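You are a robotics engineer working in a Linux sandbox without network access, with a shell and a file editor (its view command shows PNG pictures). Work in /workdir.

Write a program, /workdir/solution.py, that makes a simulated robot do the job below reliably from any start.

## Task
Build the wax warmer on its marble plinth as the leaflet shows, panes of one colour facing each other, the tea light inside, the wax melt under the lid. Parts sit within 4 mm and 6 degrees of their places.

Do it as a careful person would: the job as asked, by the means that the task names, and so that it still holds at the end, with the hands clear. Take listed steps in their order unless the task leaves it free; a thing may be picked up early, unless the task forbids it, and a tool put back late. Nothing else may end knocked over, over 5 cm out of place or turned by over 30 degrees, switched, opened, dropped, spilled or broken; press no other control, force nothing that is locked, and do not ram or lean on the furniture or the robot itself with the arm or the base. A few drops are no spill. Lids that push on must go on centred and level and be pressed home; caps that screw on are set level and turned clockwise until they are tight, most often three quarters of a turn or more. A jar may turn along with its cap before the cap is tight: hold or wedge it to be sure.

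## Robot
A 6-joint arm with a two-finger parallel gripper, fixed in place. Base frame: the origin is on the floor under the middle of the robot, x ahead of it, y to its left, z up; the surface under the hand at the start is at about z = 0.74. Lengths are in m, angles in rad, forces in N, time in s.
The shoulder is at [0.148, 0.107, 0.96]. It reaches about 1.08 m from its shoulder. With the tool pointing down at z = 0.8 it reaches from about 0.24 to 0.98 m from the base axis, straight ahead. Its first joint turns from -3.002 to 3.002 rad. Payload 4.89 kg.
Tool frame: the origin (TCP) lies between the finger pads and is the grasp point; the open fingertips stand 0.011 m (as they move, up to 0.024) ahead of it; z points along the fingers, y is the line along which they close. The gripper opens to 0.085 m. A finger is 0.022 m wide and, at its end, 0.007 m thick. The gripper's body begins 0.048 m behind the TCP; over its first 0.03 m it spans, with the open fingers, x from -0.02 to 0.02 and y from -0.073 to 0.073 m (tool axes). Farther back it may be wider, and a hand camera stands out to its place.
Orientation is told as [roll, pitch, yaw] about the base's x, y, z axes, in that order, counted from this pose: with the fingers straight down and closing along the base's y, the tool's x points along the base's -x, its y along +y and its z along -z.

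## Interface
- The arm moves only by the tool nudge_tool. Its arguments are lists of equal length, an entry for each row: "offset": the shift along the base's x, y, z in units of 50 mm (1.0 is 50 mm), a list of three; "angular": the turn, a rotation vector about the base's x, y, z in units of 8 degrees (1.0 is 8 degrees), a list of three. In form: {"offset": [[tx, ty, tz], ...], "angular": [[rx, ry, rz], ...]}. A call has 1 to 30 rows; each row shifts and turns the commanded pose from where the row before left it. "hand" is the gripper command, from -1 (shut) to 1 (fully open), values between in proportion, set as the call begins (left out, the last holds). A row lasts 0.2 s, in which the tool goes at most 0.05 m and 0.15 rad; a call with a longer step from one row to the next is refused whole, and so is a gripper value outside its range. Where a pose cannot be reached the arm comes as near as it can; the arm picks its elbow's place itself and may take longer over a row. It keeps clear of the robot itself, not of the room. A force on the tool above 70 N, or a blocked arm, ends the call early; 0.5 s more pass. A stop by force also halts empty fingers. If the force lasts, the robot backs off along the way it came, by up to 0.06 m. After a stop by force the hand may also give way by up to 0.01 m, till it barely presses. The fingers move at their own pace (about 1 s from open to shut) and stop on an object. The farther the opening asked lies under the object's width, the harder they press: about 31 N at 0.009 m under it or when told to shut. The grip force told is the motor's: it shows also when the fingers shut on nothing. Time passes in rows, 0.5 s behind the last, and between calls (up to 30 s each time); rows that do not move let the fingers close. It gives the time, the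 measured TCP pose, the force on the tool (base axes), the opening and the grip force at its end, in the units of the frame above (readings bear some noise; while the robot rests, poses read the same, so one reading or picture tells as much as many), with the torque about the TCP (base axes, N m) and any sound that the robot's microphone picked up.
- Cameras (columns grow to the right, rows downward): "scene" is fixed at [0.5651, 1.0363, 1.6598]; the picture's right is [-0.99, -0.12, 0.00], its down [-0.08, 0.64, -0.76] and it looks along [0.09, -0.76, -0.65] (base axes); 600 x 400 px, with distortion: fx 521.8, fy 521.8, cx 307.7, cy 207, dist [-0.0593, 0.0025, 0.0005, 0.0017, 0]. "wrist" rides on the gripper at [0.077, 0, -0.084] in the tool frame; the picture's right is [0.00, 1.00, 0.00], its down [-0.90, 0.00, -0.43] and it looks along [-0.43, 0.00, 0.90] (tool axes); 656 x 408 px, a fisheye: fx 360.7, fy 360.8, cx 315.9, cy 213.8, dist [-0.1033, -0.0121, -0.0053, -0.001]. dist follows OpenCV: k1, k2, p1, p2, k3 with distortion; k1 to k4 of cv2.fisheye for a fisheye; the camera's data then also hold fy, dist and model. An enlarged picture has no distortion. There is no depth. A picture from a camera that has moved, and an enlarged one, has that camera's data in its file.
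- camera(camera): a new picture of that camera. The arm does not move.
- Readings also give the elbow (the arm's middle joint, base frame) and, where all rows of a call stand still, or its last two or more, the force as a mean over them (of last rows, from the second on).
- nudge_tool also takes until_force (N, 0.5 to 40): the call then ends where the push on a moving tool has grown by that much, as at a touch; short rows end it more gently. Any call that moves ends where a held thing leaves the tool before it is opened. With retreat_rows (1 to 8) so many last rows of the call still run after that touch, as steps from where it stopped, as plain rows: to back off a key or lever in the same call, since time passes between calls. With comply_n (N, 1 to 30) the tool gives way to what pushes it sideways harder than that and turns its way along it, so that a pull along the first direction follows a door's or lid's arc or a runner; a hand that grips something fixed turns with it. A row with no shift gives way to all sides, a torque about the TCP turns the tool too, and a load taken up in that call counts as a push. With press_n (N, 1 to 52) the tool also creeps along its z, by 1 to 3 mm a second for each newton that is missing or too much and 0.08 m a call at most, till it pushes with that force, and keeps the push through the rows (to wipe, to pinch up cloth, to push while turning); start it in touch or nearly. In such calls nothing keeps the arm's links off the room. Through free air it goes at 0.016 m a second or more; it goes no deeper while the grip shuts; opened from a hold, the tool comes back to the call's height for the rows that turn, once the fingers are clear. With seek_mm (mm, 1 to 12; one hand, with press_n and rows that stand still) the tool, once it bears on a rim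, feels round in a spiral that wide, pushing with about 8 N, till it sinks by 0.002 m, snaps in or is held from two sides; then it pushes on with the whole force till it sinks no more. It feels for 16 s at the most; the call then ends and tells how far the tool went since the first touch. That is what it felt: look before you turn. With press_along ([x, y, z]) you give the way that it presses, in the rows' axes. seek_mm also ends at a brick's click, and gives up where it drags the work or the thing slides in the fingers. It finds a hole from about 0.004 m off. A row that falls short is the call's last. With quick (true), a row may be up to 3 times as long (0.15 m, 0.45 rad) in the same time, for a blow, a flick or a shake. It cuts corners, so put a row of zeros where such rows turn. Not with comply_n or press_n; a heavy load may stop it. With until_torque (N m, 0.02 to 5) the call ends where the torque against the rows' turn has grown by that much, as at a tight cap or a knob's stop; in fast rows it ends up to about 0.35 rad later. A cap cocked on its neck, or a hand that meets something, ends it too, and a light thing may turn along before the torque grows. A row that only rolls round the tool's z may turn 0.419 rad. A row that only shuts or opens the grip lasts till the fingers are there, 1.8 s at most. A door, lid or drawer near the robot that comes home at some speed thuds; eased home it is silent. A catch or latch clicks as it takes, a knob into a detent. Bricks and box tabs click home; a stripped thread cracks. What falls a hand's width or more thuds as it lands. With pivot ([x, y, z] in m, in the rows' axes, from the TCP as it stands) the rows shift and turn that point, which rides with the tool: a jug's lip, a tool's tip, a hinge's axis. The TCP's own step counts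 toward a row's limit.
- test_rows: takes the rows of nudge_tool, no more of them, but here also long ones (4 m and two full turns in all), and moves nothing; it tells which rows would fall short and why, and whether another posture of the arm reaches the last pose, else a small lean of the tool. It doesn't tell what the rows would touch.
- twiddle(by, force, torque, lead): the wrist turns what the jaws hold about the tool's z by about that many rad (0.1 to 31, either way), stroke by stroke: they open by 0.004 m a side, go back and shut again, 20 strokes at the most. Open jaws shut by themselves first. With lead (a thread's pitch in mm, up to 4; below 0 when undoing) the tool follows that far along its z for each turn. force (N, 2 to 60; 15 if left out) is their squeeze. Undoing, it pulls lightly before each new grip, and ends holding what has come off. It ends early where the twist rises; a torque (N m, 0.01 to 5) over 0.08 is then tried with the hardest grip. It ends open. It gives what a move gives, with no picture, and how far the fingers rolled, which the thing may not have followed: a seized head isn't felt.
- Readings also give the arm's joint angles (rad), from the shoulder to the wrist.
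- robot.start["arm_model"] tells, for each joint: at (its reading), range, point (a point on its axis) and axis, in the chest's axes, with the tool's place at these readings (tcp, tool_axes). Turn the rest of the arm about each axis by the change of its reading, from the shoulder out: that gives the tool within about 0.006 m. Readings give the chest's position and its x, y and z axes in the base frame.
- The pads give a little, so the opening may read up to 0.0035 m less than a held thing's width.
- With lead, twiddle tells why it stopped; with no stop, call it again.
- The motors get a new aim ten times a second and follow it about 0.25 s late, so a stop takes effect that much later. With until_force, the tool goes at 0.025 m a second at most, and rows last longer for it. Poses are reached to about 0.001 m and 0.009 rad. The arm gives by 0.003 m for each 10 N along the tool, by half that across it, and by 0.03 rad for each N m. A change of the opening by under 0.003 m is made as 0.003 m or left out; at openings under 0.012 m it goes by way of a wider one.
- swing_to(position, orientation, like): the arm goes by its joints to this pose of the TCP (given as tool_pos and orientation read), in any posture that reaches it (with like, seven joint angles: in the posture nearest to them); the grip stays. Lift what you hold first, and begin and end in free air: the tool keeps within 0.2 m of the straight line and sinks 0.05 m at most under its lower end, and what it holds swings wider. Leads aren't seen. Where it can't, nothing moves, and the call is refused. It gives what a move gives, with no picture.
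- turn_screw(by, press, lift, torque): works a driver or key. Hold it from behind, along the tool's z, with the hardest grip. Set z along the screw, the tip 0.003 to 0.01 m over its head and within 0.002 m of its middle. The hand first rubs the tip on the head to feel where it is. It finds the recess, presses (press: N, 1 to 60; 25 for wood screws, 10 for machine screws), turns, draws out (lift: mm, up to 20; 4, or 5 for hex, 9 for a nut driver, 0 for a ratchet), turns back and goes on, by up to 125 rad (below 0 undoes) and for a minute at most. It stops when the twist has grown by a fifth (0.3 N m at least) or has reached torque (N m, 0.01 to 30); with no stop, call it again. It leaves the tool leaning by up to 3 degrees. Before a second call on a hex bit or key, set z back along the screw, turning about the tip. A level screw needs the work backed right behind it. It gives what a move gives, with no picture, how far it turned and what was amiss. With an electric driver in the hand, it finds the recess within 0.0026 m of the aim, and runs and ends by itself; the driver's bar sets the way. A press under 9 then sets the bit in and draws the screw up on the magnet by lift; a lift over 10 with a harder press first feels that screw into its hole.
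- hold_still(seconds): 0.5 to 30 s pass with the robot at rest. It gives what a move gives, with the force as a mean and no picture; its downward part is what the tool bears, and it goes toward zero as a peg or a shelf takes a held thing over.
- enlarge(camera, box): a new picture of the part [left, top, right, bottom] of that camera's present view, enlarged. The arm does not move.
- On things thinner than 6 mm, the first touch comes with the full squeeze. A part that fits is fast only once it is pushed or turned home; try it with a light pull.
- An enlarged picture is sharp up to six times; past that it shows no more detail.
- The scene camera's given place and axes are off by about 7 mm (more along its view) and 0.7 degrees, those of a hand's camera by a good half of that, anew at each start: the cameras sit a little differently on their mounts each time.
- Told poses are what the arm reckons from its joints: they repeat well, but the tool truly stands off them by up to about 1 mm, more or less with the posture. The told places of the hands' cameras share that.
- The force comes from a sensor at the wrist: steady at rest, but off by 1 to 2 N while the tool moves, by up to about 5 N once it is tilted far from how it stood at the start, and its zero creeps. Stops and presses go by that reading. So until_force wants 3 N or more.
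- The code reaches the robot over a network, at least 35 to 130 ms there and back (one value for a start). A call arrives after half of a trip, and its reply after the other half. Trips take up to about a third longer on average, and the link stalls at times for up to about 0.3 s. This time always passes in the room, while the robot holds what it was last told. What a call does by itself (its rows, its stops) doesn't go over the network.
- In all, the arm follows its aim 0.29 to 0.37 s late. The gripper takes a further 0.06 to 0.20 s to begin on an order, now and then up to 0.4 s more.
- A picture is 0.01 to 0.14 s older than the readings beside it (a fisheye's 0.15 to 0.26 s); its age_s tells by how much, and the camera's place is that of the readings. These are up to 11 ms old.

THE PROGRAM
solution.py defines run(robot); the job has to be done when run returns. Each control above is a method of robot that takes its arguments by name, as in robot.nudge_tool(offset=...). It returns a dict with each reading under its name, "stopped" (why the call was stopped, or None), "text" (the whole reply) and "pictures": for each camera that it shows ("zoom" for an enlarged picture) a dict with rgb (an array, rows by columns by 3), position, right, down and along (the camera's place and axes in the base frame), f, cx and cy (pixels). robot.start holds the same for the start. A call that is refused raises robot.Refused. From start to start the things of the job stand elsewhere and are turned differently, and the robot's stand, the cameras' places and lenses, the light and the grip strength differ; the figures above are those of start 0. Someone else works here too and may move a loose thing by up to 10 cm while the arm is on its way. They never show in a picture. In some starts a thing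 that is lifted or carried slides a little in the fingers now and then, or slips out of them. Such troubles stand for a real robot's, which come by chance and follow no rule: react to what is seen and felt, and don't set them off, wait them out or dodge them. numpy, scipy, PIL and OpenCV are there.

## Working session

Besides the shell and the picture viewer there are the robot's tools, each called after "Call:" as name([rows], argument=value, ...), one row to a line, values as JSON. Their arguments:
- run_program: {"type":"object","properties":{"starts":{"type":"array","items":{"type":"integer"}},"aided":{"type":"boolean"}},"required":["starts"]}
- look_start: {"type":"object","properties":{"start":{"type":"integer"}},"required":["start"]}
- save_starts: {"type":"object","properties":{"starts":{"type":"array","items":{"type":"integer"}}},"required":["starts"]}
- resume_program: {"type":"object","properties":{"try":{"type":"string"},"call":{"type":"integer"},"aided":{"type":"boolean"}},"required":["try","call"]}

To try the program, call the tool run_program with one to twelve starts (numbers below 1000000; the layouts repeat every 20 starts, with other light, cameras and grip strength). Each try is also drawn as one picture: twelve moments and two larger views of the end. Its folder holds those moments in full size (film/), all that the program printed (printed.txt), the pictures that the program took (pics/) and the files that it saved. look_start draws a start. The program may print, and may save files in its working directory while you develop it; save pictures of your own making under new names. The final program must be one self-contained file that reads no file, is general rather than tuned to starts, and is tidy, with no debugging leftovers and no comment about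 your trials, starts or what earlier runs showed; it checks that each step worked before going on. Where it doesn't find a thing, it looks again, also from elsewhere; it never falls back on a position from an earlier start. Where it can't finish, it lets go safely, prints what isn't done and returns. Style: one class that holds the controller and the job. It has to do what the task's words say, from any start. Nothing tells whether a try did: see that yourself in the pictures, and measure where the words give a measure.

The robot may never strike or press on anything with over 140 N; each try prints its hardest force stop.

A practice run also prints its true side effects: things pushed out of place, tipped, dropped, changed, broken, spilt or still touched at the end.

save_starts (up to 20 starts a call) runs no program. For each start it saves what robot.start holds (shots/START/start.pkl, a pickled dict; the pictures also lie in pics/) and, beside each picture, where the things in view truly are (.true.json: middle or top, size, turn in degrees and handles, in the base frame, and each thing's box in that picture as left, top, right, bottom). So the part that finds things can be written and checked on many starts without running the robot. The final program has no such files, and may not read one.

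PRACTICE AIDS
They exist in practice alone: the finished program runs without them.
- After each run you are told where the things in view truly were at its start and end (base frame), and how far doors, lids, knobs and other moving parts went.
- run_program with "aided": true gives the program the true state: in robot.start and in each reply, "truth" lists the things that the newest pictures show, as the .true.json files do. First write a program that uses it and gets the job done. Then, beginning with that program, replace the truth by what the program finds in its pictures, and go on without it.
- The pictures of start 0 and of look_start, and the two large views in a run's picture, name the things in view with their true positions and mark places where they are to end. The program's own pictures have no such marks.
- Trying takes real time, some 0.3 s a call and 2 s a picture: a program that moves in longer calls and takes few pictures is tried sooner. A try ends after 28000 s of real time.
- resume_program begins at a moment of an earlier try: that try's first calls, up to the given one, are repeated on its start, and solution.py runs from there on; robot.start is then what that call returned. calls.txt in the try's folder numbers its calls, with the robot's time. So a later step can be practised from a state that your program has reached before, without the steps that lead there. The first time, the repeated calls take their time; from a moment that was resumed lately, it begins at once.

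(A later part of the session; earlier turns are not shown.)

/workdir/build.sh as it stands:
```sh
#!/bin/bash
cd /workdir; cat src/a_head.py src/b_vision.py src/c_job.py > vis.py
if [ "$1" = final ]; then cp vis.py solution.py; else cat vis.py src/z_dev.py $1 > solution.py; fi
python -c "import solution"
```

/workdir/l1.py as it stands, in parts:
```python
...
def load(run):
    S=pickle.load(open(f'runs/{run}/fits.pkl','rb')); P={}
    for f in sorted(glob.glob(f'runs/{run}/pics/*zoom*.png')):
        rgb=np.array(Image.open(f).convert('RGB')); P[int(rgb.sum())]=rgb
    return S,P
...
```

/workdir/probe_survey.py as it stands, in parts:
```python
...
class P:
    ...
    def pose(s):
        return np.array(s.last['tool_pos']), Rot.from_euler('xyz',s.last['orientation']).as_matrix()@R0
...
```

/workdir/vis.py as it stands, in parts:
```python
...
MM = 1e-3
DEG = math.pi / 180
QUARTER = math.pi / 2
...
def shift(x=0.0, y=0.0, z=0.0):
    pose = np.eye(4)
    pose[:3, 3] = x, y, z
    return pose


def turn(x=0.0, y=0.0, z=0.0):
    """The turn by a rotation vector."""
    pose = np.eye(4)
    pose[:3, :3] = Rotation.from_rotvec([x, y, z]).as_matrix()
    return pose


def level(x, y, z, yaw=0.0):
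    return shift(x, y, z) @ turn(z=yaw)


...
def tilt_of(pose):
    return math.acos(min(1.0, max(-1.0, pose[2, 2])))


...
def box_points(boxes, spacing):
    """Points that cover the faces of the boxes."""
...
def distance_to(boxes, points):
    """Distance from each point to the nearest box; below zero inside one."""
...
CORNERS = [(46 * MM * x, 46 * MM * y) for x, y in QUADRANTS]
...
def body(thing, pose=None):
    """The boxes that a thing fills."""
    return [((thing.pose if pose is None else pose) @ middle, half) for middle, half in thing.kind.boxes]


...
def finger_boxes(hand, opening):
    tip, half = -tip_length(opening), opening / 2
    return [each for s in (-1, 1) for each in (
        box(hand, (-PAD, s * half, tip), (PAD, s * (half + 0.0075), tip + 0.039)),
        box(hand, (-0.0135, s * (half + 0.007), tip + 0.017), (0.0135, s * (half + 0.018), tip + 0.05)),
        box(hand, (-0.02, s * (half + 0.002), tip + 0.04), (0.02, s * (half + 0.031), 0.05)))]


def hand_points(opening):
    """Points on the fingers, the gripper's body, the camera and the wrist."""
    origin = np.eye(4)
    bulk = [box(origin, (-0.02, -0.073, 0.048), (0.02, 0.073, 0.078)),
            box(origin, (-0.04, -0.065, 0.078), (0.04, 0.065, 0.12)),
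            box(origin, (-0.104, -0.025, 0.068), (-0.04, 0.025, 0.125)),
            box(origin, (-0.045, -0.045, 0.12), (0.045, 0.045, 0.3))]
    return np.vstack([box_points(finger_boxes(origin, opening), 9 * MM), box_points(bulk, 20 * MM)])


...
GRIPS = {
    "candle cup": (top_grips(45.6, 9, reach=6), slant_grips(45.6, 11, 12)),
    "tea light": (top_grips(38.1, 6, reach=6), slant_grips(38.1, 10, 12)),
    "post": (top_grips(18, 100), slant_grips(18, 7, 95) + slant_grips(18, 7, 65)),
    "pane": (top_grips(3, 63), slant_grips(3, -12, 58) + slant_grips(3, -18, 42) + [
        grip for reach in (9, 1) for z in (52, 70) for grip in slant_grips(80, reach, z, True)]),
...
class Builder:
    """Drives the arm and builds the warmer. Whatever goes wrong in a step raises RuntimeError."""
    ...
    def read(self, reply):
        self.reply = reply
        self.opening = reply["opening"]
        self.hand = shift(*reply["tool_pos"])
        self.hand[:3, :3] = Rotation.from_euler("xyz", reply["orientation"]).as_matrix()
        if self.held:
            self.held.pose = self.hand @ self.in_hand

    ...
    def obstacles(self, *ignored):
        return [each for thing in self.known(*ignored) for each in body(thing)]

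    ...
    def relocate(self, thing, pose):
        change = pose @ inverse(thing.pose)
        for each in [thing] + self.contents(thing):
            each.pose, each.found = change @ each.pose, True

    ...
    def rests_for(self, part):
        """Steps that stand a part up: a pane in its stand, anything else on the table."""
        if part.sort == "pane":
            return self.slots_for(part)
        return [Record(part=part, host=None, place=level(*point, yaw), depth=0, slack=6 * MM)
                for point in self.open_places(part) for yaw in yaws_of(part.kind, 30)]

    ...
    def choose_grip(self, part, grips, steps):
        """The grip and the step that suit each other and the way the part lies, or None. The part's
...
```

View /workdir/v32.png

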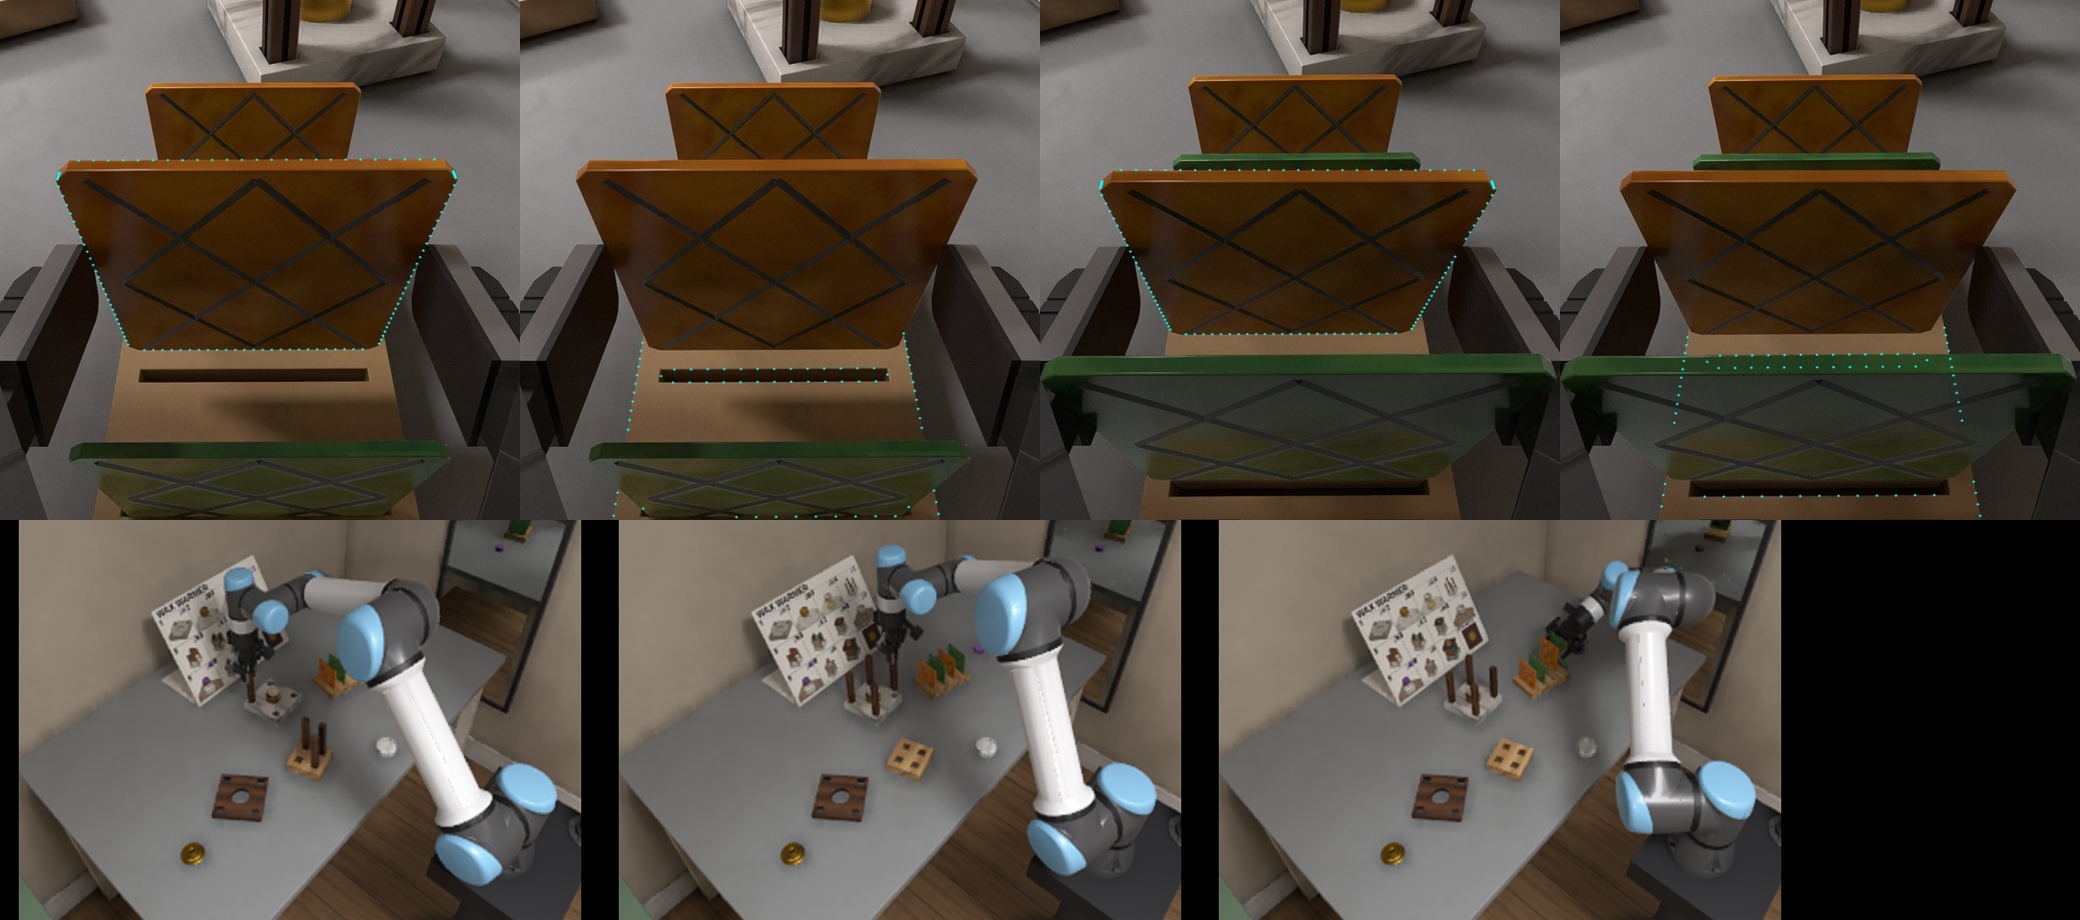

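```bash
cd /workdir && python - <<'E'
p='src/a_head.py'; s=open(p).read()
s=s.replace('''    """Points on the fingers, the gripper's body, the camera and the wrist."""''','''    """Points on the fingers, the gripper's body, the camera and the wrist, and between the fingers'
    links, where a thing would jam."""''')
s=s.replace('''    return np.vstack([box_points(finger_boxes(origin, opening), 9 * MM), box_points(bulk, 20 * MM)])''','''    throat = [np.linspace((x, 0, 0.012), (x, 0, 0.048), 18) for x in (-0.02, 0, 0.02)]
    return np.vstack([box_points(finger_boxes(origin, opening), 9 * MM), box_points(bulk, 20 * MM), *throat])''')
open(p,'w').write(s)
E
./build.sh; ls shots | head -3; cat > g1.py <<'E'
import pickle,sys,glob,numpy as np
import vis
from vis import *
class R: start=pickle.load(open(sorted(glob.glob('shots/*/start.pkl'))[0],'rb'))
def scene():
    b=Builder(R)
    b.relocate(b.plinth,level(.811,-.029,.74,96*DEG)); b.relocate(b.block,level(.578,.065,.74,-73*DEG)); b.relocate(b.stand,level(.718,-.249,.74,-12*DEG))
    b.relocate(b.leaflet,level(1.01,-.078,.74,1*DEG))
    for t,p in zip(b.loose,((.639,.272),None,None,(.714,-.456),(.443,-.107),(.61,.458))):
        if p: b.relocate(t,level(*p,.74))
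    for post,c in zip(b.posts,CORNERS): post.host=b.plinth; post.pose=b.plinth.pose@shift(*c,.008)
    b.rim=np.vstack([np.linspace((.25,-.7,.74),(.25,.6,.74),60)])
    return b
rng=np.random.default_rng(1); out=[]
for k in range(40):
    b=scene(); part=b.panes[1]; part.host=None
    if k==0: part.pose=shift(.9328,-.2212,.7415)@turn(*np.array([74.6,60.2,60.2])*DEG)@shift(z=-.044)
    else:
        while True:
            part.pose=level(rng.uniform(.45,.93),rng.uniform(-.45,.1),.7415,rng.uniform(-3.14,3.14))@turn(x=QUARTER)@shift(z=-.044)
            if distance_to(b.obstacles(part),box_points(body(part),.01)).min()>.02: break
    u,sl=GRIPS['pane']; c=b.choose_grip(part,u+sl,b.rests_for(part))
    out.append('-' if c is None else '%d/%d/%d'%(c[0].width*1000,round(math.degrees(tilt_of(c[0].pose))),c[0].tips[2]*1000))
print(out, sum(o=='-' for o in out))
E
python g1.py; cp vis.py vis_new.py; cat old/src_033/[abc]_*.py > vis.py; python g1.py; cp vis_new.py vis.py
```

```text
0
1
10
['-', '-', '-', '-', '-', '-', '-', '-', '-', '-', '-', '-', '-', '-', '-', '-', '-', '-', '-', '-', '-', '-', '-', '-', '-', '-', '-', '-', '-', '-', '-', '-', '-', '-', '-', '-', '-', '-', '-', '-'] 40
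['80/68/52', '80/28/70', '80/52/70', '80/28/70', '80/28/70', '80/28/70', '80/60/52', '80/52/52', '80/44/70', '80/68/70', '80/68/70', '80/60/52', '80/28/70', '80/68/70', '80/68/52', '80/52/52', '80/68/52', '80/52/52', '80/68/70', '80/68/52', '80/60/52', '80/68/70', '80/28/70', '80/36/70', '80/68/70', '80/52/70', '80/28/70', '80/28/70', '80/28/70', '80/28/70', '80/60/52', '80/68/70', '80/28/70', '80/60/52', '80/68/70', '80/28/70', '80/68/70', '80/28/70', '80/28/70', '80/68/52'] 0
```

```bash
cd /workdir && ls && wc -l src/*.py && diff -r src old/src_033; cat build.sh; cat g1.py
```

```text
a.txt
an.sh
b.txt
build.sh
c.txt
cal3.npy
data.py
dbg.py
fitdata.py
g1.py
l1.py
l2.py
l3.py
l4.py
l5.py
lidviews.pkl
m.png
m1.py
m2.py
mont.py
o0.txt
o1.txt
old
pics
probe.sh
probe_base.py
probe_survey.py
q.py
runs
shots
solution.py
src
start0
summ.sh
t1.py
t10.py
t11.py
t12.py
t13.py
t14.py
t15.py
t16.py
t17.py
t18.py
t19.py
t2.py
t20.py
t21.py
t22.py
t23.py
t24.py
t25.py
t26.py
t27.py
t28.py
t29.py
t3.py
t30.py
t31.py
t4.py
t40.py
t41.py
t41_0.pkl
t41_1.pkl
t42.py
t5.py
t6.py
t7.py
t8.py
t9.py
uniq.txt
v24.png
v28.png
v29.png
v30.png
v31.png
v32.png
v68.png
v93.png
vis.py
vis_new.py
  459 src/a_head.py
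  389 src/b_vision.py
  770 src/c_job.py
   63 src/p.py
   15 src/p1.py
   46 src/p2.py
   45 src/p3.py
   18 src/p4.py
   36 src/p5.py
   24 src/p6.py
   32 src/p7.py
   64 src/z_dev.py
 1961 total
diff -r src/a_head.py old/src_033/a_head.py
372,373c372
<     """Points on the fingers, the gripper's body, the camera and the wrist, and between the fingers'
<     links, where a thing would jam."""
---
>     """Points on the fingers, the gripper's body, the camera and the wrist."""
379,380c378
<     throat = [np.linspace((x, 0, 0.012), (x, 0, 0.048), 18) for x in (-0.02, 0, 0.02)]
<     return np.vstack([box_points(finger_boxes(origin, opening), 9 * MM), box_points(bulk, 20 * MM), *throat])
---
>     return np.vstack([box_points(finger_boxes(origin, opening), 9 * MM), box_points(bulk, 20 * MM)])
#!/bin/bash
cd /workdir; cat src/a_head.py src/b_vision.py src/c_job.py > vis.py
if [ "$1" = final ]; then cp vis.py solution.py; else cat vis.py src/z_dev.py $1 > solution.py; fi
python -c "import solution"
import pickle,sys,glob,numpy as np
import vis
from vis import *
class R: start=pickle.load(open(sorted(glob.glob('shots/*/start.pkl'))[0],'rb'))
def scene():
    b=Builder(R)
    b.relocate(b.plinth,level(.811,-.029,.74,96*DEG)); b.relocate(b.block,level(.578,.065,.74,-73*DEG)); b.relocate(b.stand,level(.718,-.249,.74,-12*DEG))
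    b.relocate(b.leaflet,level(1.01,-.078,.74,1*DEG))
    for t,p in zip(b.loose,((.639,.272),None,None,(.714,-.456),(.443,-.107),(.61,.458))):
        if p: b.relocate(t,level(*p,.74))
    for post,c in zip(b.posts,CORNERS): post.host=b.plinth; post.pose=b.plinth.pose@shift(*c,.008)
    b.rim=np.vstack([np.linspace((.25,-.7,.74),(.25,.6,.74),60)])
    return b
rng=np.random.default_rng(1); out=[]
for k in range(40):
    b=scene(); part=b.panes[1]; part.host=None
    if k==0: part.pose=shift(.9328,-.2212,.7415)@turn(*np.array([74.6,60.2,60.2])*DEG)@shift(z=-.044)
    else:
        while True:
            part.pose=level(rng.uniform(.45,.93),rng.uniform(-.45,.1),.7415,rng.uniform(-3.14,3.14))@turn(x=QUARTER)@shift(z=-.044)
            if distance_to(b.obstacles(part),box_points(body(part),.01)).min()>.02: break
    u,sl=GRIPS['pane']; c=b.choose_grip(part,u+sl,b.rests_for(part))
    out.append('-' if c is None else '%d/%d/%d'%(c[0].width*1000,round(math.degrees(tilt_of(c[0].pose))),c[0].tips[2]*1000))
print(out, sum(o=='-' for o in out))
```

```bash
cd /workdir && cat src/a_head.py
```

```text
"""Builds the wax warmer on its plinth, in the order of the leaflet.

Every part is found by fitting its known edges to pictures of the hand camera,
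which is calibrated on the plinth first. A part is measured again in the fingers
before it is lowered into its place by feel, and is looked at afterwards.

Poses are 4 x 4 matrices. A part's frame lies in the middle of its foot, z up.
"""
import itertools
import math
from types import SimpleNamespace as Record

import cv2
import numpy as np
from scipy.ndimage import gaussian_filter, map_coordinates
from scipy.optimize import least_squares
from scipy.spatial.distance import cdist
from scipy.spatial.transform import Rotation

MM = 1e-3
DEG = math.pi / 180
QUARTER = math.pi / 2
TABLE = 0.74


# ---------------------------------------------------------------- geometry

def shift(x=0.0, y=0.0, z=0.0):
    pose = np.eye(4)
    pose[:3, 3] = x, y, z
    return pose


def turn(x=0.0, y=0.0, z=0.0):
    """The turn by a rotation vector."""
    pose = np.eye(4)
    pose[:3, :3] = Rotation.from_rotvec([x, y, z]).as_matrix()
    return pose


def level(x, y, z, yaw=0.0):
    return shift(x, y, z) @ turn(z=yaw)


def twist(six):
    return shift(*six[:3]) @ turn(*six[3:6])


def inverse(pose):
    return np.linalg.inv(pose)


def moved(pose, points):
    return np.asarray(points) @ pose[:3, :3].T + pose[:3, 3]


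def yaw_of(pose):
    return math.atan2(pose[1, 0], pose[0, 0])


def tilt_of(pose):
    return math.acos(min(1.0, max(-1.0, pose[2, 2])))


def wrap(angle, period=2 * math.pi):
    return (angle + period / 2) % period - period / 2


def apart(a, b):
    """Level distance between two poses."""
    return float(np.linalg.norm(a[:2, 3] - b[:2, 3]))


def box(pose, low, high):
    """A box from corner to corner in the frame of pose, as its middle and half sizes."""
    low, high = np.asarray(low, float), np.asarray(high, float)
    return pose @ shift(*(low + high) / 2), np.abs(high - low) / 2


def box_points(boxes, spacing):
    """Points that cover the faces of the boxes."""
    points = []
    for pose, half in boxes:
        axes = [np.linspace(-h, h, max(2, int(math.ceil(2 * h / spacing)) + 1)) for h in half]
        grid = np.stack(np.meshgrid(*axes), -1).reshape(-1, 3)
        points.append(moved(pose, grid[(np.abs(grid) > half - 1e-9).any(1)]))
    return np.concatenate(points)


def distance_to(boxes, points):
    """Distance from each point to the nearest box; below zero inside one."""
    nearest = np.full(len(points), 1.0)
    for pose, half in boxes:
        over = np.abs((points - pose[:3, 3]) @ pose[:3, :3]) - half
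        outside = np.linalg.norm(np.maximum(over, 0), axis=1)
        nearest = np.minimum(nearest, outside + np.minimum(over.max(1), 0))
    return nearest


def hidden_by(boxes, eye, points):
    """Which points have one of the boxes between them and the eye."""
    hidden = np.zeros(len(points), bool)
    for pose, half in boxes:
        start = (eye - pose[:3, 3]) @ pose[:3, :3]
        way = (points - eye) @ pose[:3, :3] + 1e-12
        a, b = (-half - start) / way, (half - start) / way
        enter, leave = np.minimum(a, b).max(1), np.maximum(a, b).min(1)
        hidden |= (enter < leave) & (leave > 0) & (enter < 0.992)
    return hidden


# ------------------------------------------------------------ edge models
# An edge model has a row for each point on an edge: the point, the edge's
# direction, the normals of the two faces that meet there, and whether the edge
# also shows as a crease when both faces are seen. Sizes are given in mm, and a
# face by its normal's angle from z: 0 a top, 90 an outer and -90 an inner wall.

def edge_rows(points, directions, normal_a, normal_b, crease):
    columns = np.broadcast_arrays(np.asarray(points) * MM, directions, normal_a, normal_b)
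    return np.column_stack(columns + (np.full(len(points), float(crease)),))


def face(outward, angle):
    return np.asarray(outward) * math.sin(angle * DEG) + np.array([0, 0, math.cos(angle * DEG)])


def line(a, b, normal_a, normal_b, spacing=2.0, crease=True):
    a, b = np.asarray(a, float), np.asarray(b, float)
    length = np.linalg.norm(b - a)
    count = max(1, round(length / spacing))
    along = (np.arange(count)[:, None] + 0.5) / count
    return edge_rows(a + along * (b - a), (b - a) / length, normal_a, normal_b, crease)


def ring(radius, z, faces, spacing=2.0, crease=True):
    angles = np.linspace(0, 2 * math.pi, round(2 * math.pi * radius / spacing), endpoint=False)
    outward = np.column_stack([np.cos(angles), np.sin(angles), 0 * angles])
    return edge_rows(radius * outward + [0, 0, z], np.cross([0, 0, 1], outward),
                     face(outward, faces[0]), face(outward, faces[1]), crease)


def placed(pose, edges):
    turned = edges[:, 3:12].reshape(-1, 3) @ pose[:3, :3].T
    return np.column_stack([moved(pose, edges[:, :3]), turned.reshape(-1, 9), edges[:, 12]])


def around(edges, times=4):
    return np.vstack([placed(turn(z=2 * math.pi * k / times), edges) for k in range(times)])


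def side(x, span, z, faces, spacing=2.0, crease=True):
    """A level edge that faces +x and runs over the span in y."""
    return line((x, span[0], z), (x, span[1], z), face([1, 0, 0], faces[0]),
                face([1, 0, 0], faces[1]), spacing, crease)


def rectangle(half_x, half_y, z, faces, spacing=2.0):
    return np.vstack([
        around(side(half_x, (1.5 - half_y, half_y - 1.5), z, faces, spacing), 2),
        placed(turn(z=QUARTER), around(side(half_y, (1.5 - half_x, half_x - 1.5), z, faces, spacing), 2))])


def slab(half_x, half_y, height):
    return np.vstack([rectangle(half_x - 0.2, half_y - 0.2, height - 0.2, (0, 90), 3.0),
                      rectangle(half_x - 0.2, half_y - 0.2, 0.2, (90, 180), 3.0)])


def post_edges():
    """The edges of a post, which has chamfers and a groove on each side."""
    parts = [side(5, (-1.6, 1.6), 124, (0, 90), 0.5)]
    for s in (-1, 1):
        span = (2.6 * s, 6.6 * s)
        parts += [side(9, span, 122, (45, 90), 0.6, crease=False),
                  side(7.1, span, 124, (0, 45), 1.2),
                  line((5.3, 2.1 * s, 124), (7, 2.1 * s, 124), (0, 0, 1), (0, -s, 0), 0.45),
                  line((7.2, 2.1 * s, 123.9), (8.8, 2.1 * s, 122.2), (0.7, 0, 0.7), (0, -s, 0), 0.6),
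                  line((9, 2.1 * s, 4), (9, 2.1 * s, 121), (1, 0, 0), (0, -s, 0), 4.0),
                  line((9, 7.1 * s, 4), (9, 7.1 * s, 121), (1, 0, 0), (0.7, 0.7 * s, 0), 4.0, crease=False),
                  side(9, span, 2, (90, 135), 0.4, crease=False),
                  side(7.1, span, 0, (135, 180), 0.4, crease=False)]
    return around(np.vstack(parts))


def pane_edges(edge_on=False):
    """The edges of a pane, which stands in its x-z plane and has its corners cut off. Seen edge on,
    it is these corners that tell how it is shifted and turned in its plane."""
    outline = [(-37, 0), (37, 0), (40, 3), (40, 85), (37, 88), (-37, 88), (-40, 85), (-40, 3)]
    normals = [np.array([math.sin(k * 45 * DEG), 0, -math.cos(k * 45 * DEG)]) for k in range(8)]
    parts = []
    for k, (x, z) in enumerate(outline):
        next_x, next_z = outline[(k + 1) % 8]
        parts.append(line((x, -1, z), (x, 1, z), normals[k - 1], normals[k], 0.15 if edge_on else 0.2, edge_on))
        if k % 2 == 0:
            parts += [line((x, 1.5 * s, z), (next_x, 1.5 * s, next_z), normals[k], (0, s, 0), 3.0, crease=False)
                      for s in (-1, 1)]
    return np.vstack(parts)


def leaflet_edges():
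    """The outline of the leaning sheet, from the middle of its foot; it faces -x."""
    corners = [(0, -210, 0.5), (0, 210, 0.5), (134, 210, 265), (134, -210, 265)]
    normal = face([-1, 0, 0], LEAFLET_SLOPE / DEG)
    return np.vstack([line(corners[k - 1], corners[k], normal, -normal, 8.0) for k in range(4)])


def leaflet_foot():
    """The sheet's foot. Rows that run across it beyond its ends count against longer edges."""
    foot = side(0, (-330, 330), 0, (0, 90), 4.0)
    foot[np.abs(foot[:, 1]) > 0.21, 3:6] = 1, 0, 0
    return foot


# --------------------------------------------------------------- the parts

LEAFLET_SLOPE = 63.2 * DEG
QUADRANTS = ((1, 1), (1, -1), (-1, 1), (-1, -1))
CORNERS = [(46 * MM * x, 46 * MM * y) for x, y in QUADRANTS]
BLOCK_HOLES = [shift(24 * MM * x, 24 * MM * y, 8 * MM) for x, y in QUADRANTS]
STAND_SLOTS = [shift(0, y * MM, 8 * MM) for y in (-60, -20, 20, 60)]
SLOT_MOUTH = rectangle(41, 2.3, 18, (0, -90), 6.0)
POST_TOP = post_edges()[post_edges()[:, 2] > 0.1]
PANE_EDGE_ON = pane_edges(edge_on=True)

# Colours are log(R / G) and log(G / B) against the grey of the table: a middle and its leeway.
COLOURS = {
    "pale": ((0.03, 0.04), (0.1, 0.12)), "cream": ((0.06, 0.12), (0.08, 0.1)),
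    "purple": ((0.36, -0.52), (0.25, 0.34)), "brass": ((0.36, 1.3), (0.27, 0.65)),
    "walnut": ((0.43, 0.4), (0.24, 0.27)), "oak": ((0.24, 0.35), (0.15, 0.17)),
    "orange": ((0.58, 1.15), (0.3, 0.62)), "green": ((-0.44, 0.72), (0.38, 0.55)),
}


def kind_of_thing(size, sides, edges, colours, patch, coarse=None, boxes=None, reversible=False, grain=1):
    """Size in mm; how many of its sides look alike (0: round); its edges; its colours and the patch
    that shows them; coarse edges to seek it by; the boxes it fills; whether either end may be up; and
    how rough its edges are."""
    size = np.array(size) * MM
    spins = [turn(z=2 * math.pi * k / (sides or 24)) for k in range(sides or 24)]
    flips = [shift(z=size[2]) @ turn(x=math.pi) @ spin for spin in spins if reversible]
    return Record(size=size, sides=sides, edges=np.vstack(edges), colours=colours.split(), patch=patch[:, :3],
                  coarse=np.vstack(edges) if coarse is None else coarse, spins=spins, likenesses=spins + flips,
                  reversible=reversible, grain=grain,
                  boxes=boxes or [box(np.eye(4), size * [-0.5, -0.5, 0], size * [0.5, 0.5, 1])])


def spots(radius, z):
    return ring(radius, z, (0, 0), radius / 3)


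def holes(half, z):
    return np.vstack([placed(shift(*corner), rectangle(half, half, z, (0, -90), 1.5)) for corner in CORNERS])


KINDS = {
    "plinth": kind_of_thing(
        (128, 128, 28), 4, [slab(64, 64, 28), holes(9.5, 27.8), ring(23.7, 27.8, (0, -90), 3.0)],
        "pale", spots(33, 28)),
    "leaflet": kind_of_thing(
        (193, 420, 265), 1, [leaflet_edges()], "pale", side(-15, (-200, 200), 0, (0, 0), 10),
        coarse=leaflet_foot(),
        boxes=[box(turn(y=-LEAFLET_SLOPE), (0, -0.21, -0.06), (0.297, 0.21, 0)),
               box(np.eye(4), (0.06, -0.21, 0), (0.195, 0.21, 0.12))]),
    "post block": kind_of_thing(
        (100, 100, 30), 4, [slab(50, 50, 30)], "oak", rectangle(44, 44, 30, (0, 0), 12)),
    "pane stand": kind_of_thing(
        (100, 160, 26), 2, [slab(50, 80, 26)] + [placed(slot, SLOT_MOUTH) for slot in STAND_SLOTS],
        "oak", rectangle(46, 75, 26, (0, 0), 12), coarse=slab(50, 80, 26)),
    "candle cup": kind_of_thing(
        (46, 46, 23), 0, [ring(22.4, 23, (0, 90)), ring(20.1, 23, (0, -90)), ring(22.6, 0.3, (90, 180))],
        "brass", spots(12, 20)),
    "tea light": kind_of_thing(
        (38, 38, 15), 0, [ring(19.1, 15, (0, 90), 1.5), ring(18.1, 14.8, (0, -90), 3.0),
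                          ring(19, 0.2, (90, 180), 1.5)],
        "cream", spots(11, 15)),
    "post": kind_of_thing(
        (18, 18, 124), 4, [post_edges()], "walnut", spots(3, 124),
        coarse=rectangle(8.3, 8.3, 124, (0, 90), 2.0), reversible=True),
    "pane": kind_of_thing(
        (80, 3, 88), 2, [pane_edges()], "orange green", line((-32, 0, 82), (32, 0, 82), 0, 0, 3),
        coarse=line((-38, 0, 88), (38, 0, 88), (0, 0, 1), (0, 1, 0), 5.0), reversible=True),
    "top frame": kind_of_thing(
        (128, 128, 14), 4, [slab(64, 64, 14), holes(10.1, 13.8), ring(23.9, 13.8, (0, -90))],
        "walnut", spots(36, 14), reversible=True),
    "melting dish": kind_of_thing(
        (58, 58, 26), 0, [ring(29, 25, (30, 90)), ring(25.7, 26, (0, -90)), ring(28.6, 8, (90, 180))],
        "pale", spots(14, 16)),
    "wax melt": kind_of_thing(
        (38, 38, 19), 0, [ring(18.3, 18.4, (0, 90), 1.5, crease=False), ring(18.3, 0.5, (90, 180), 1.5)],
        "purple", spots(11, 19), reversible=True, grain=2),
    "lid": kind_of_thing(
        (58, 58, 38), 0, [ring(29, 8.5, (48, 90)), ring(28.9, 6.6, (90, 180)), ring(25.5, 10.2, (72, 72)),
                          ring(7.9, 26.3, (85, 85), 1.2), ring(7.7, 36.9, (30, 90), 1.2, crease=False)],
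        "brass", spots(21, 18),
        coarse=np.vstack([ring(29, 8.5, (0, 90)), ring(25.4, 10, (0, 90)), ring(7.6, 37, (0, 90))])),
}


def new_thing(kind, host=None, place=np.eye(4)):
    """A thing that stands at a place in its host, or by itself; it is not found yet."""
    return Record(name=kind, sort=kind, kind=KINDS[kind], colours=KINDS[kind].colours, host=host,
                  pose=place if host is None else host.pose @ place, found=False, fitted=False,
                  misses=0, views=[], failed_grips=[], failed_places=[])


def body(thing, pose=None):
    """The boxes that a thing fills."""
    return [((thing.pose if pose is None else pose) @ middle, half) for middle, half in thing.kind.boxes]


def middle_of(thing, pose=None):
    return (thing.pose if pose is None else pose) @ shift(z=thing.kind.size[2] / 2)


def lies_at(thing, pose, goal, distance, angle):
    """Whether the pose is the goal, within a distance and an angle, or looks the same."""
    off = inverse(middle_of(thing, goal)) @ middle_of(thing, pose)
    angles = [Rotation.from_matrix((off @ like)[:3, :3]).magnitude() if thing.kind.sides else tilt_of(off @ like)
              for like in thing.kind.likenesses]
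    return np.linalg.norm(off[:3, 3]) < distance and min(angles) < angle


def yaws_of(kind, spacing=3):
    """The yaws, so many degrees apart, at which an upright thing looks different."""
    return np.arange(-180 / kind.sides, 180 / kind.sides, spacing) * DEG if kind.sides else np.zeros(1)


def floors_at(point, boxes):
    """The heights of the table and of the tops of the broad, low boxes near a point."""
    return np.array([TABLE] + [pose[2, 3] + half[2] for pose, half in boxes
                               if half[2] < half[:2].min() > 0.04 and apart(pose, shift(*point)) < 0.11])


def laid_flat(thing, pose, boxes):
    """The pose with a face flat on the table or on one of the boxes, if it is nearly so."""
    axis = max(np.vstack([pose[:3, :3].T, -pose[:3, :3].T]), key=lambda axis: axis[2])
    middle = middle_of(thing, pose)[:3, 3]
    flat = shift(*middle) @ turn(*np.cross(axis, [0, 0, 1])) @ shift(*-middle) @ pose
    gap = min(box_points(body(thing, flat), 1)[:, 2].min() - floors_at(middle, boxes), key=abs)
    return shift(z=-gap) @ flat if axis[2] > math.cos(3 * DEG) and abs(gap) < 2 * MM else pose


def seat_of(step):
    """The pose that a step gives its part."""
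    return step.place if step.host is None else step.host.pose @ step.place


# ------------------------------------------------------------ arm and hand
# The hand's frame lies in the TCP. With the fingers straight down, z is up, y is
# the line along which they close, and the camera sits on the -x side.

SHOULDER = np.array([0.06, 0.0, 0.96])
UPPER_ARM, FOREARM = 0.425, 0.392
PAD = 11 * MM


def tip_length(opening):
    """How far the fingertips stand ahead of the TCP; they swing on links."""
    link, shut = 0.05715, -5.5 * DEG
    sine = math.sin(shut) + opening / 2 / link
    return 0.0243 - link * (math.cos(shut) - math.sqrt(1 - sine * sine))


def finger_boxes(hand, opening):
    tip, half = -tip_length(opening), opening / 2
    return [each for s in (-1, 1) for each in (
        box(hand, (-PAD, s * half, tip), (PAD, s * (half + 0.0075), tip + 0.039)),
        box(hand, (-0.0135, s * (half + 0.007), tip + 0.017), (0.0135, s * (half + 0.018), tip + 0.05)),
        box(hand, (-0.02, s * (half + 0.002), tip + 0.04), (0.02, s * (half + 0.031), 0.05)))]


def hand_points(opening):
    """Points on the fingers, the gripper's body, the camera and the wrist, and between the fingers'
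    links, where a thing would jam."""
    origin = np.eye(4)
    bulk = [box(origin, (-0.02, -0.073, 0.048), (0.02, 0.073, 0.078)),
            box(origin, (-0.04, -0.065, 0.078), (0.04, 0.065, 0.12)),
            box(origin, (-0.104, -0.025, 0.068), (-0.04, 0.025, 0.125)),
            box(origin, (-0.045, -0.045, 0.12), (0.045, 0.045, 0.3))]
    throat = [np.linspace((x, 0, 0.012), (x, 0, 0.048), 18) for x in (-0.02, 0, 0.02)]
    return np.vstack([box_points(finger_boxes(origin, opening), 9 * MM), box_points(bulk, 20 * MM), *throat])


def arm_at(hand):
    """The reach that the arm has to spare at this pose, and points under its wrist and forearm."""
    wrist = moved(hand, [0, 0, 0.242]) - SHOULDER
    heading = math.atan2(wrist[1], wrist[0]) - math.asin(0.134 / max(math.hypot(*wrist[:2]), 0.135))
    ahead, aside = turn(z=heading)[:3, :2].T
    link = np.cross(aside, hand[:3, 2])
    joint = wrist - 0.1 * link / np.linalg.norm(link)
    out, up = joint @ ahead, joint[2]
    span = math.hypot(out, up)
    bend = math.acos(np.clip((UPPER_ARM ** 2 + span ** 2 - FOREARM ** 2) / (2 * UPPER_ARM * span), -1, 1))
    elbow = UPPER_ARM * face(ahead, (math.atan2(out, up) - bend) / DEG)
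    inner = joint - 0.127 * aside
    line_of_arm = np.vstack([np.linspace(joint, inner - 0.04 * aside, 6), np.linspace(inner, elbow, 12)])
    skin = 0.05 * np.array([[0, 0, -1.1], ahead, -ahead, aside, -aside])
    roll = wrap(math.atan2(link @ hand[:3, 1], link @ hand[:3, 0]) + yaw_of(hand)) - yaw_of(hand)
    spare = min(UPPER_ARM + FOREARM - span, span - 0.17, out - 0.08, 0.1 * (165 * DEG - abs(roll)),
                0.3 * (np.linalg.norm(link) - 0.51))
    return spare, (SHOULDER + line_of_arm[:, None] + skin).reshape(-1, 3)


def new_grip(width, lean, x, y, z, edgewise=False):
    """A grip, given in mm and degrees: the hand leans about its closing line, with the middle of its
    fingertips at x, y, z of the part. It closes along the part's y or, edgewise, along its x."""
    tips = turn(z=QUARTER * edgewise) @ shift(x * MM, y * MM, z * MM)
    return Record(width=width * MM, edgewise=edgewise, tips=tips[:3, 3],
                  pose=tips @ turn(y=lean * DEG) @ shift(z=tip_length(width * MM)))


def top_grips(width, height, y=0, reach=11):
    """Grips from above, with the fingertips at a height over the part's foot; a leaning tip's lower
    corner goes past the part's middle by reach."""
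    return [new_grip(width, lean, np.sign(lean) * (reach - 11) * math.cos(lean * DEG), y,
                     height + PAD / MM * abs(math.sin(lean * DEG))) for lean in (0, -8, 8, -16, 16, -24, 24, -32, 32)]


def slant_grips(width, reach, z, edgewise=False):
    """Grips for a part that has fallen over; the tips go past its middle by no more than reach."""
    return [new_grip(width, s * lean, s * (PAD / MM * math.cos(lean * DEG) - reach), 0, z, edgewise)
            for lean in (16, 28, 36, 44, 52, 60, 68) for s in (-1, 1)]


# For each part the grips to build it in with, and those that only serve to stand it up again.
GRIPS = {
    "candle cup": (top_grips(45.6, 9, reach=6), slant_grips(45.6, 11, 12)),
    "tea light": (top_grips(38.1, 6, reach=6), slant_grips(38.1, 10, 12)),
    "post": (top_grips(18, 100), slant_grips(18, 7, 95) + slant_grips(18, 7, 65)),
    "pane": (top_grips(3, 63), slant_grips(3, -12, 58) + slant_grips(3, -18, 42) + [
        grip for reach in (9, 1) for z in (52, 70) for grip in slant_grips(80, reach, z, True)]),
    "top frame": (top_grips(43, 2, -42.5, reach=6), []),
    "melting dish": (top_grips(58, 11, reach=6), slant_grips(58, 11, 14)),
    "wax melt": (top_grips(37.2, 9.5, reach=6), slant_grips(37.2, 11, 12)),
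    "lid": (top_grips(15.6, 26, reach=6), slant_grips(15.6, 8, 32)),
}


def between(start, goal, stride, swing):
    """Even steps from start to goal, the short way through yaw 0."""
    angles = [Rotation.from_matrix(pose[:3, :3]).as_euler("xyz") for pose in (start, goal)]
    count = math.ceil(max(np.linalg.norm(goal[:3, 3] - start[:3, 3]) / stride,
                          np.abs(angles[1] - angles[0]).sum() / swing, 0.5))
    steps = np.tile(np.eye(4), (count, 1, 1))
    steps[:, :3, :3] = Rotation.from_euler("xyz", np.linspace(*angles, count + 1)[1:]).as_matrix()
    steps[:, :3, 3] = np.linspace(start[:3, 3], goal[:3, 3], count + 1)[1:]
    return list(steps)


def within_reach(hand, pull=0.0):
    """The pose drawn toward the robot by pull, and on till the arm reaches it."""
    inward = SHOULDER[:2] - hand[:2, 3]
    inward /= np.linalg.norm(inward)
    for extra in np.arange(0, 0.3, 0.005):
        drawn = shift(*(pull + extra) * inward) @ hand
        if arm_at(drawn)[0] > 4 * MM:
            return drawn
    return hand
```

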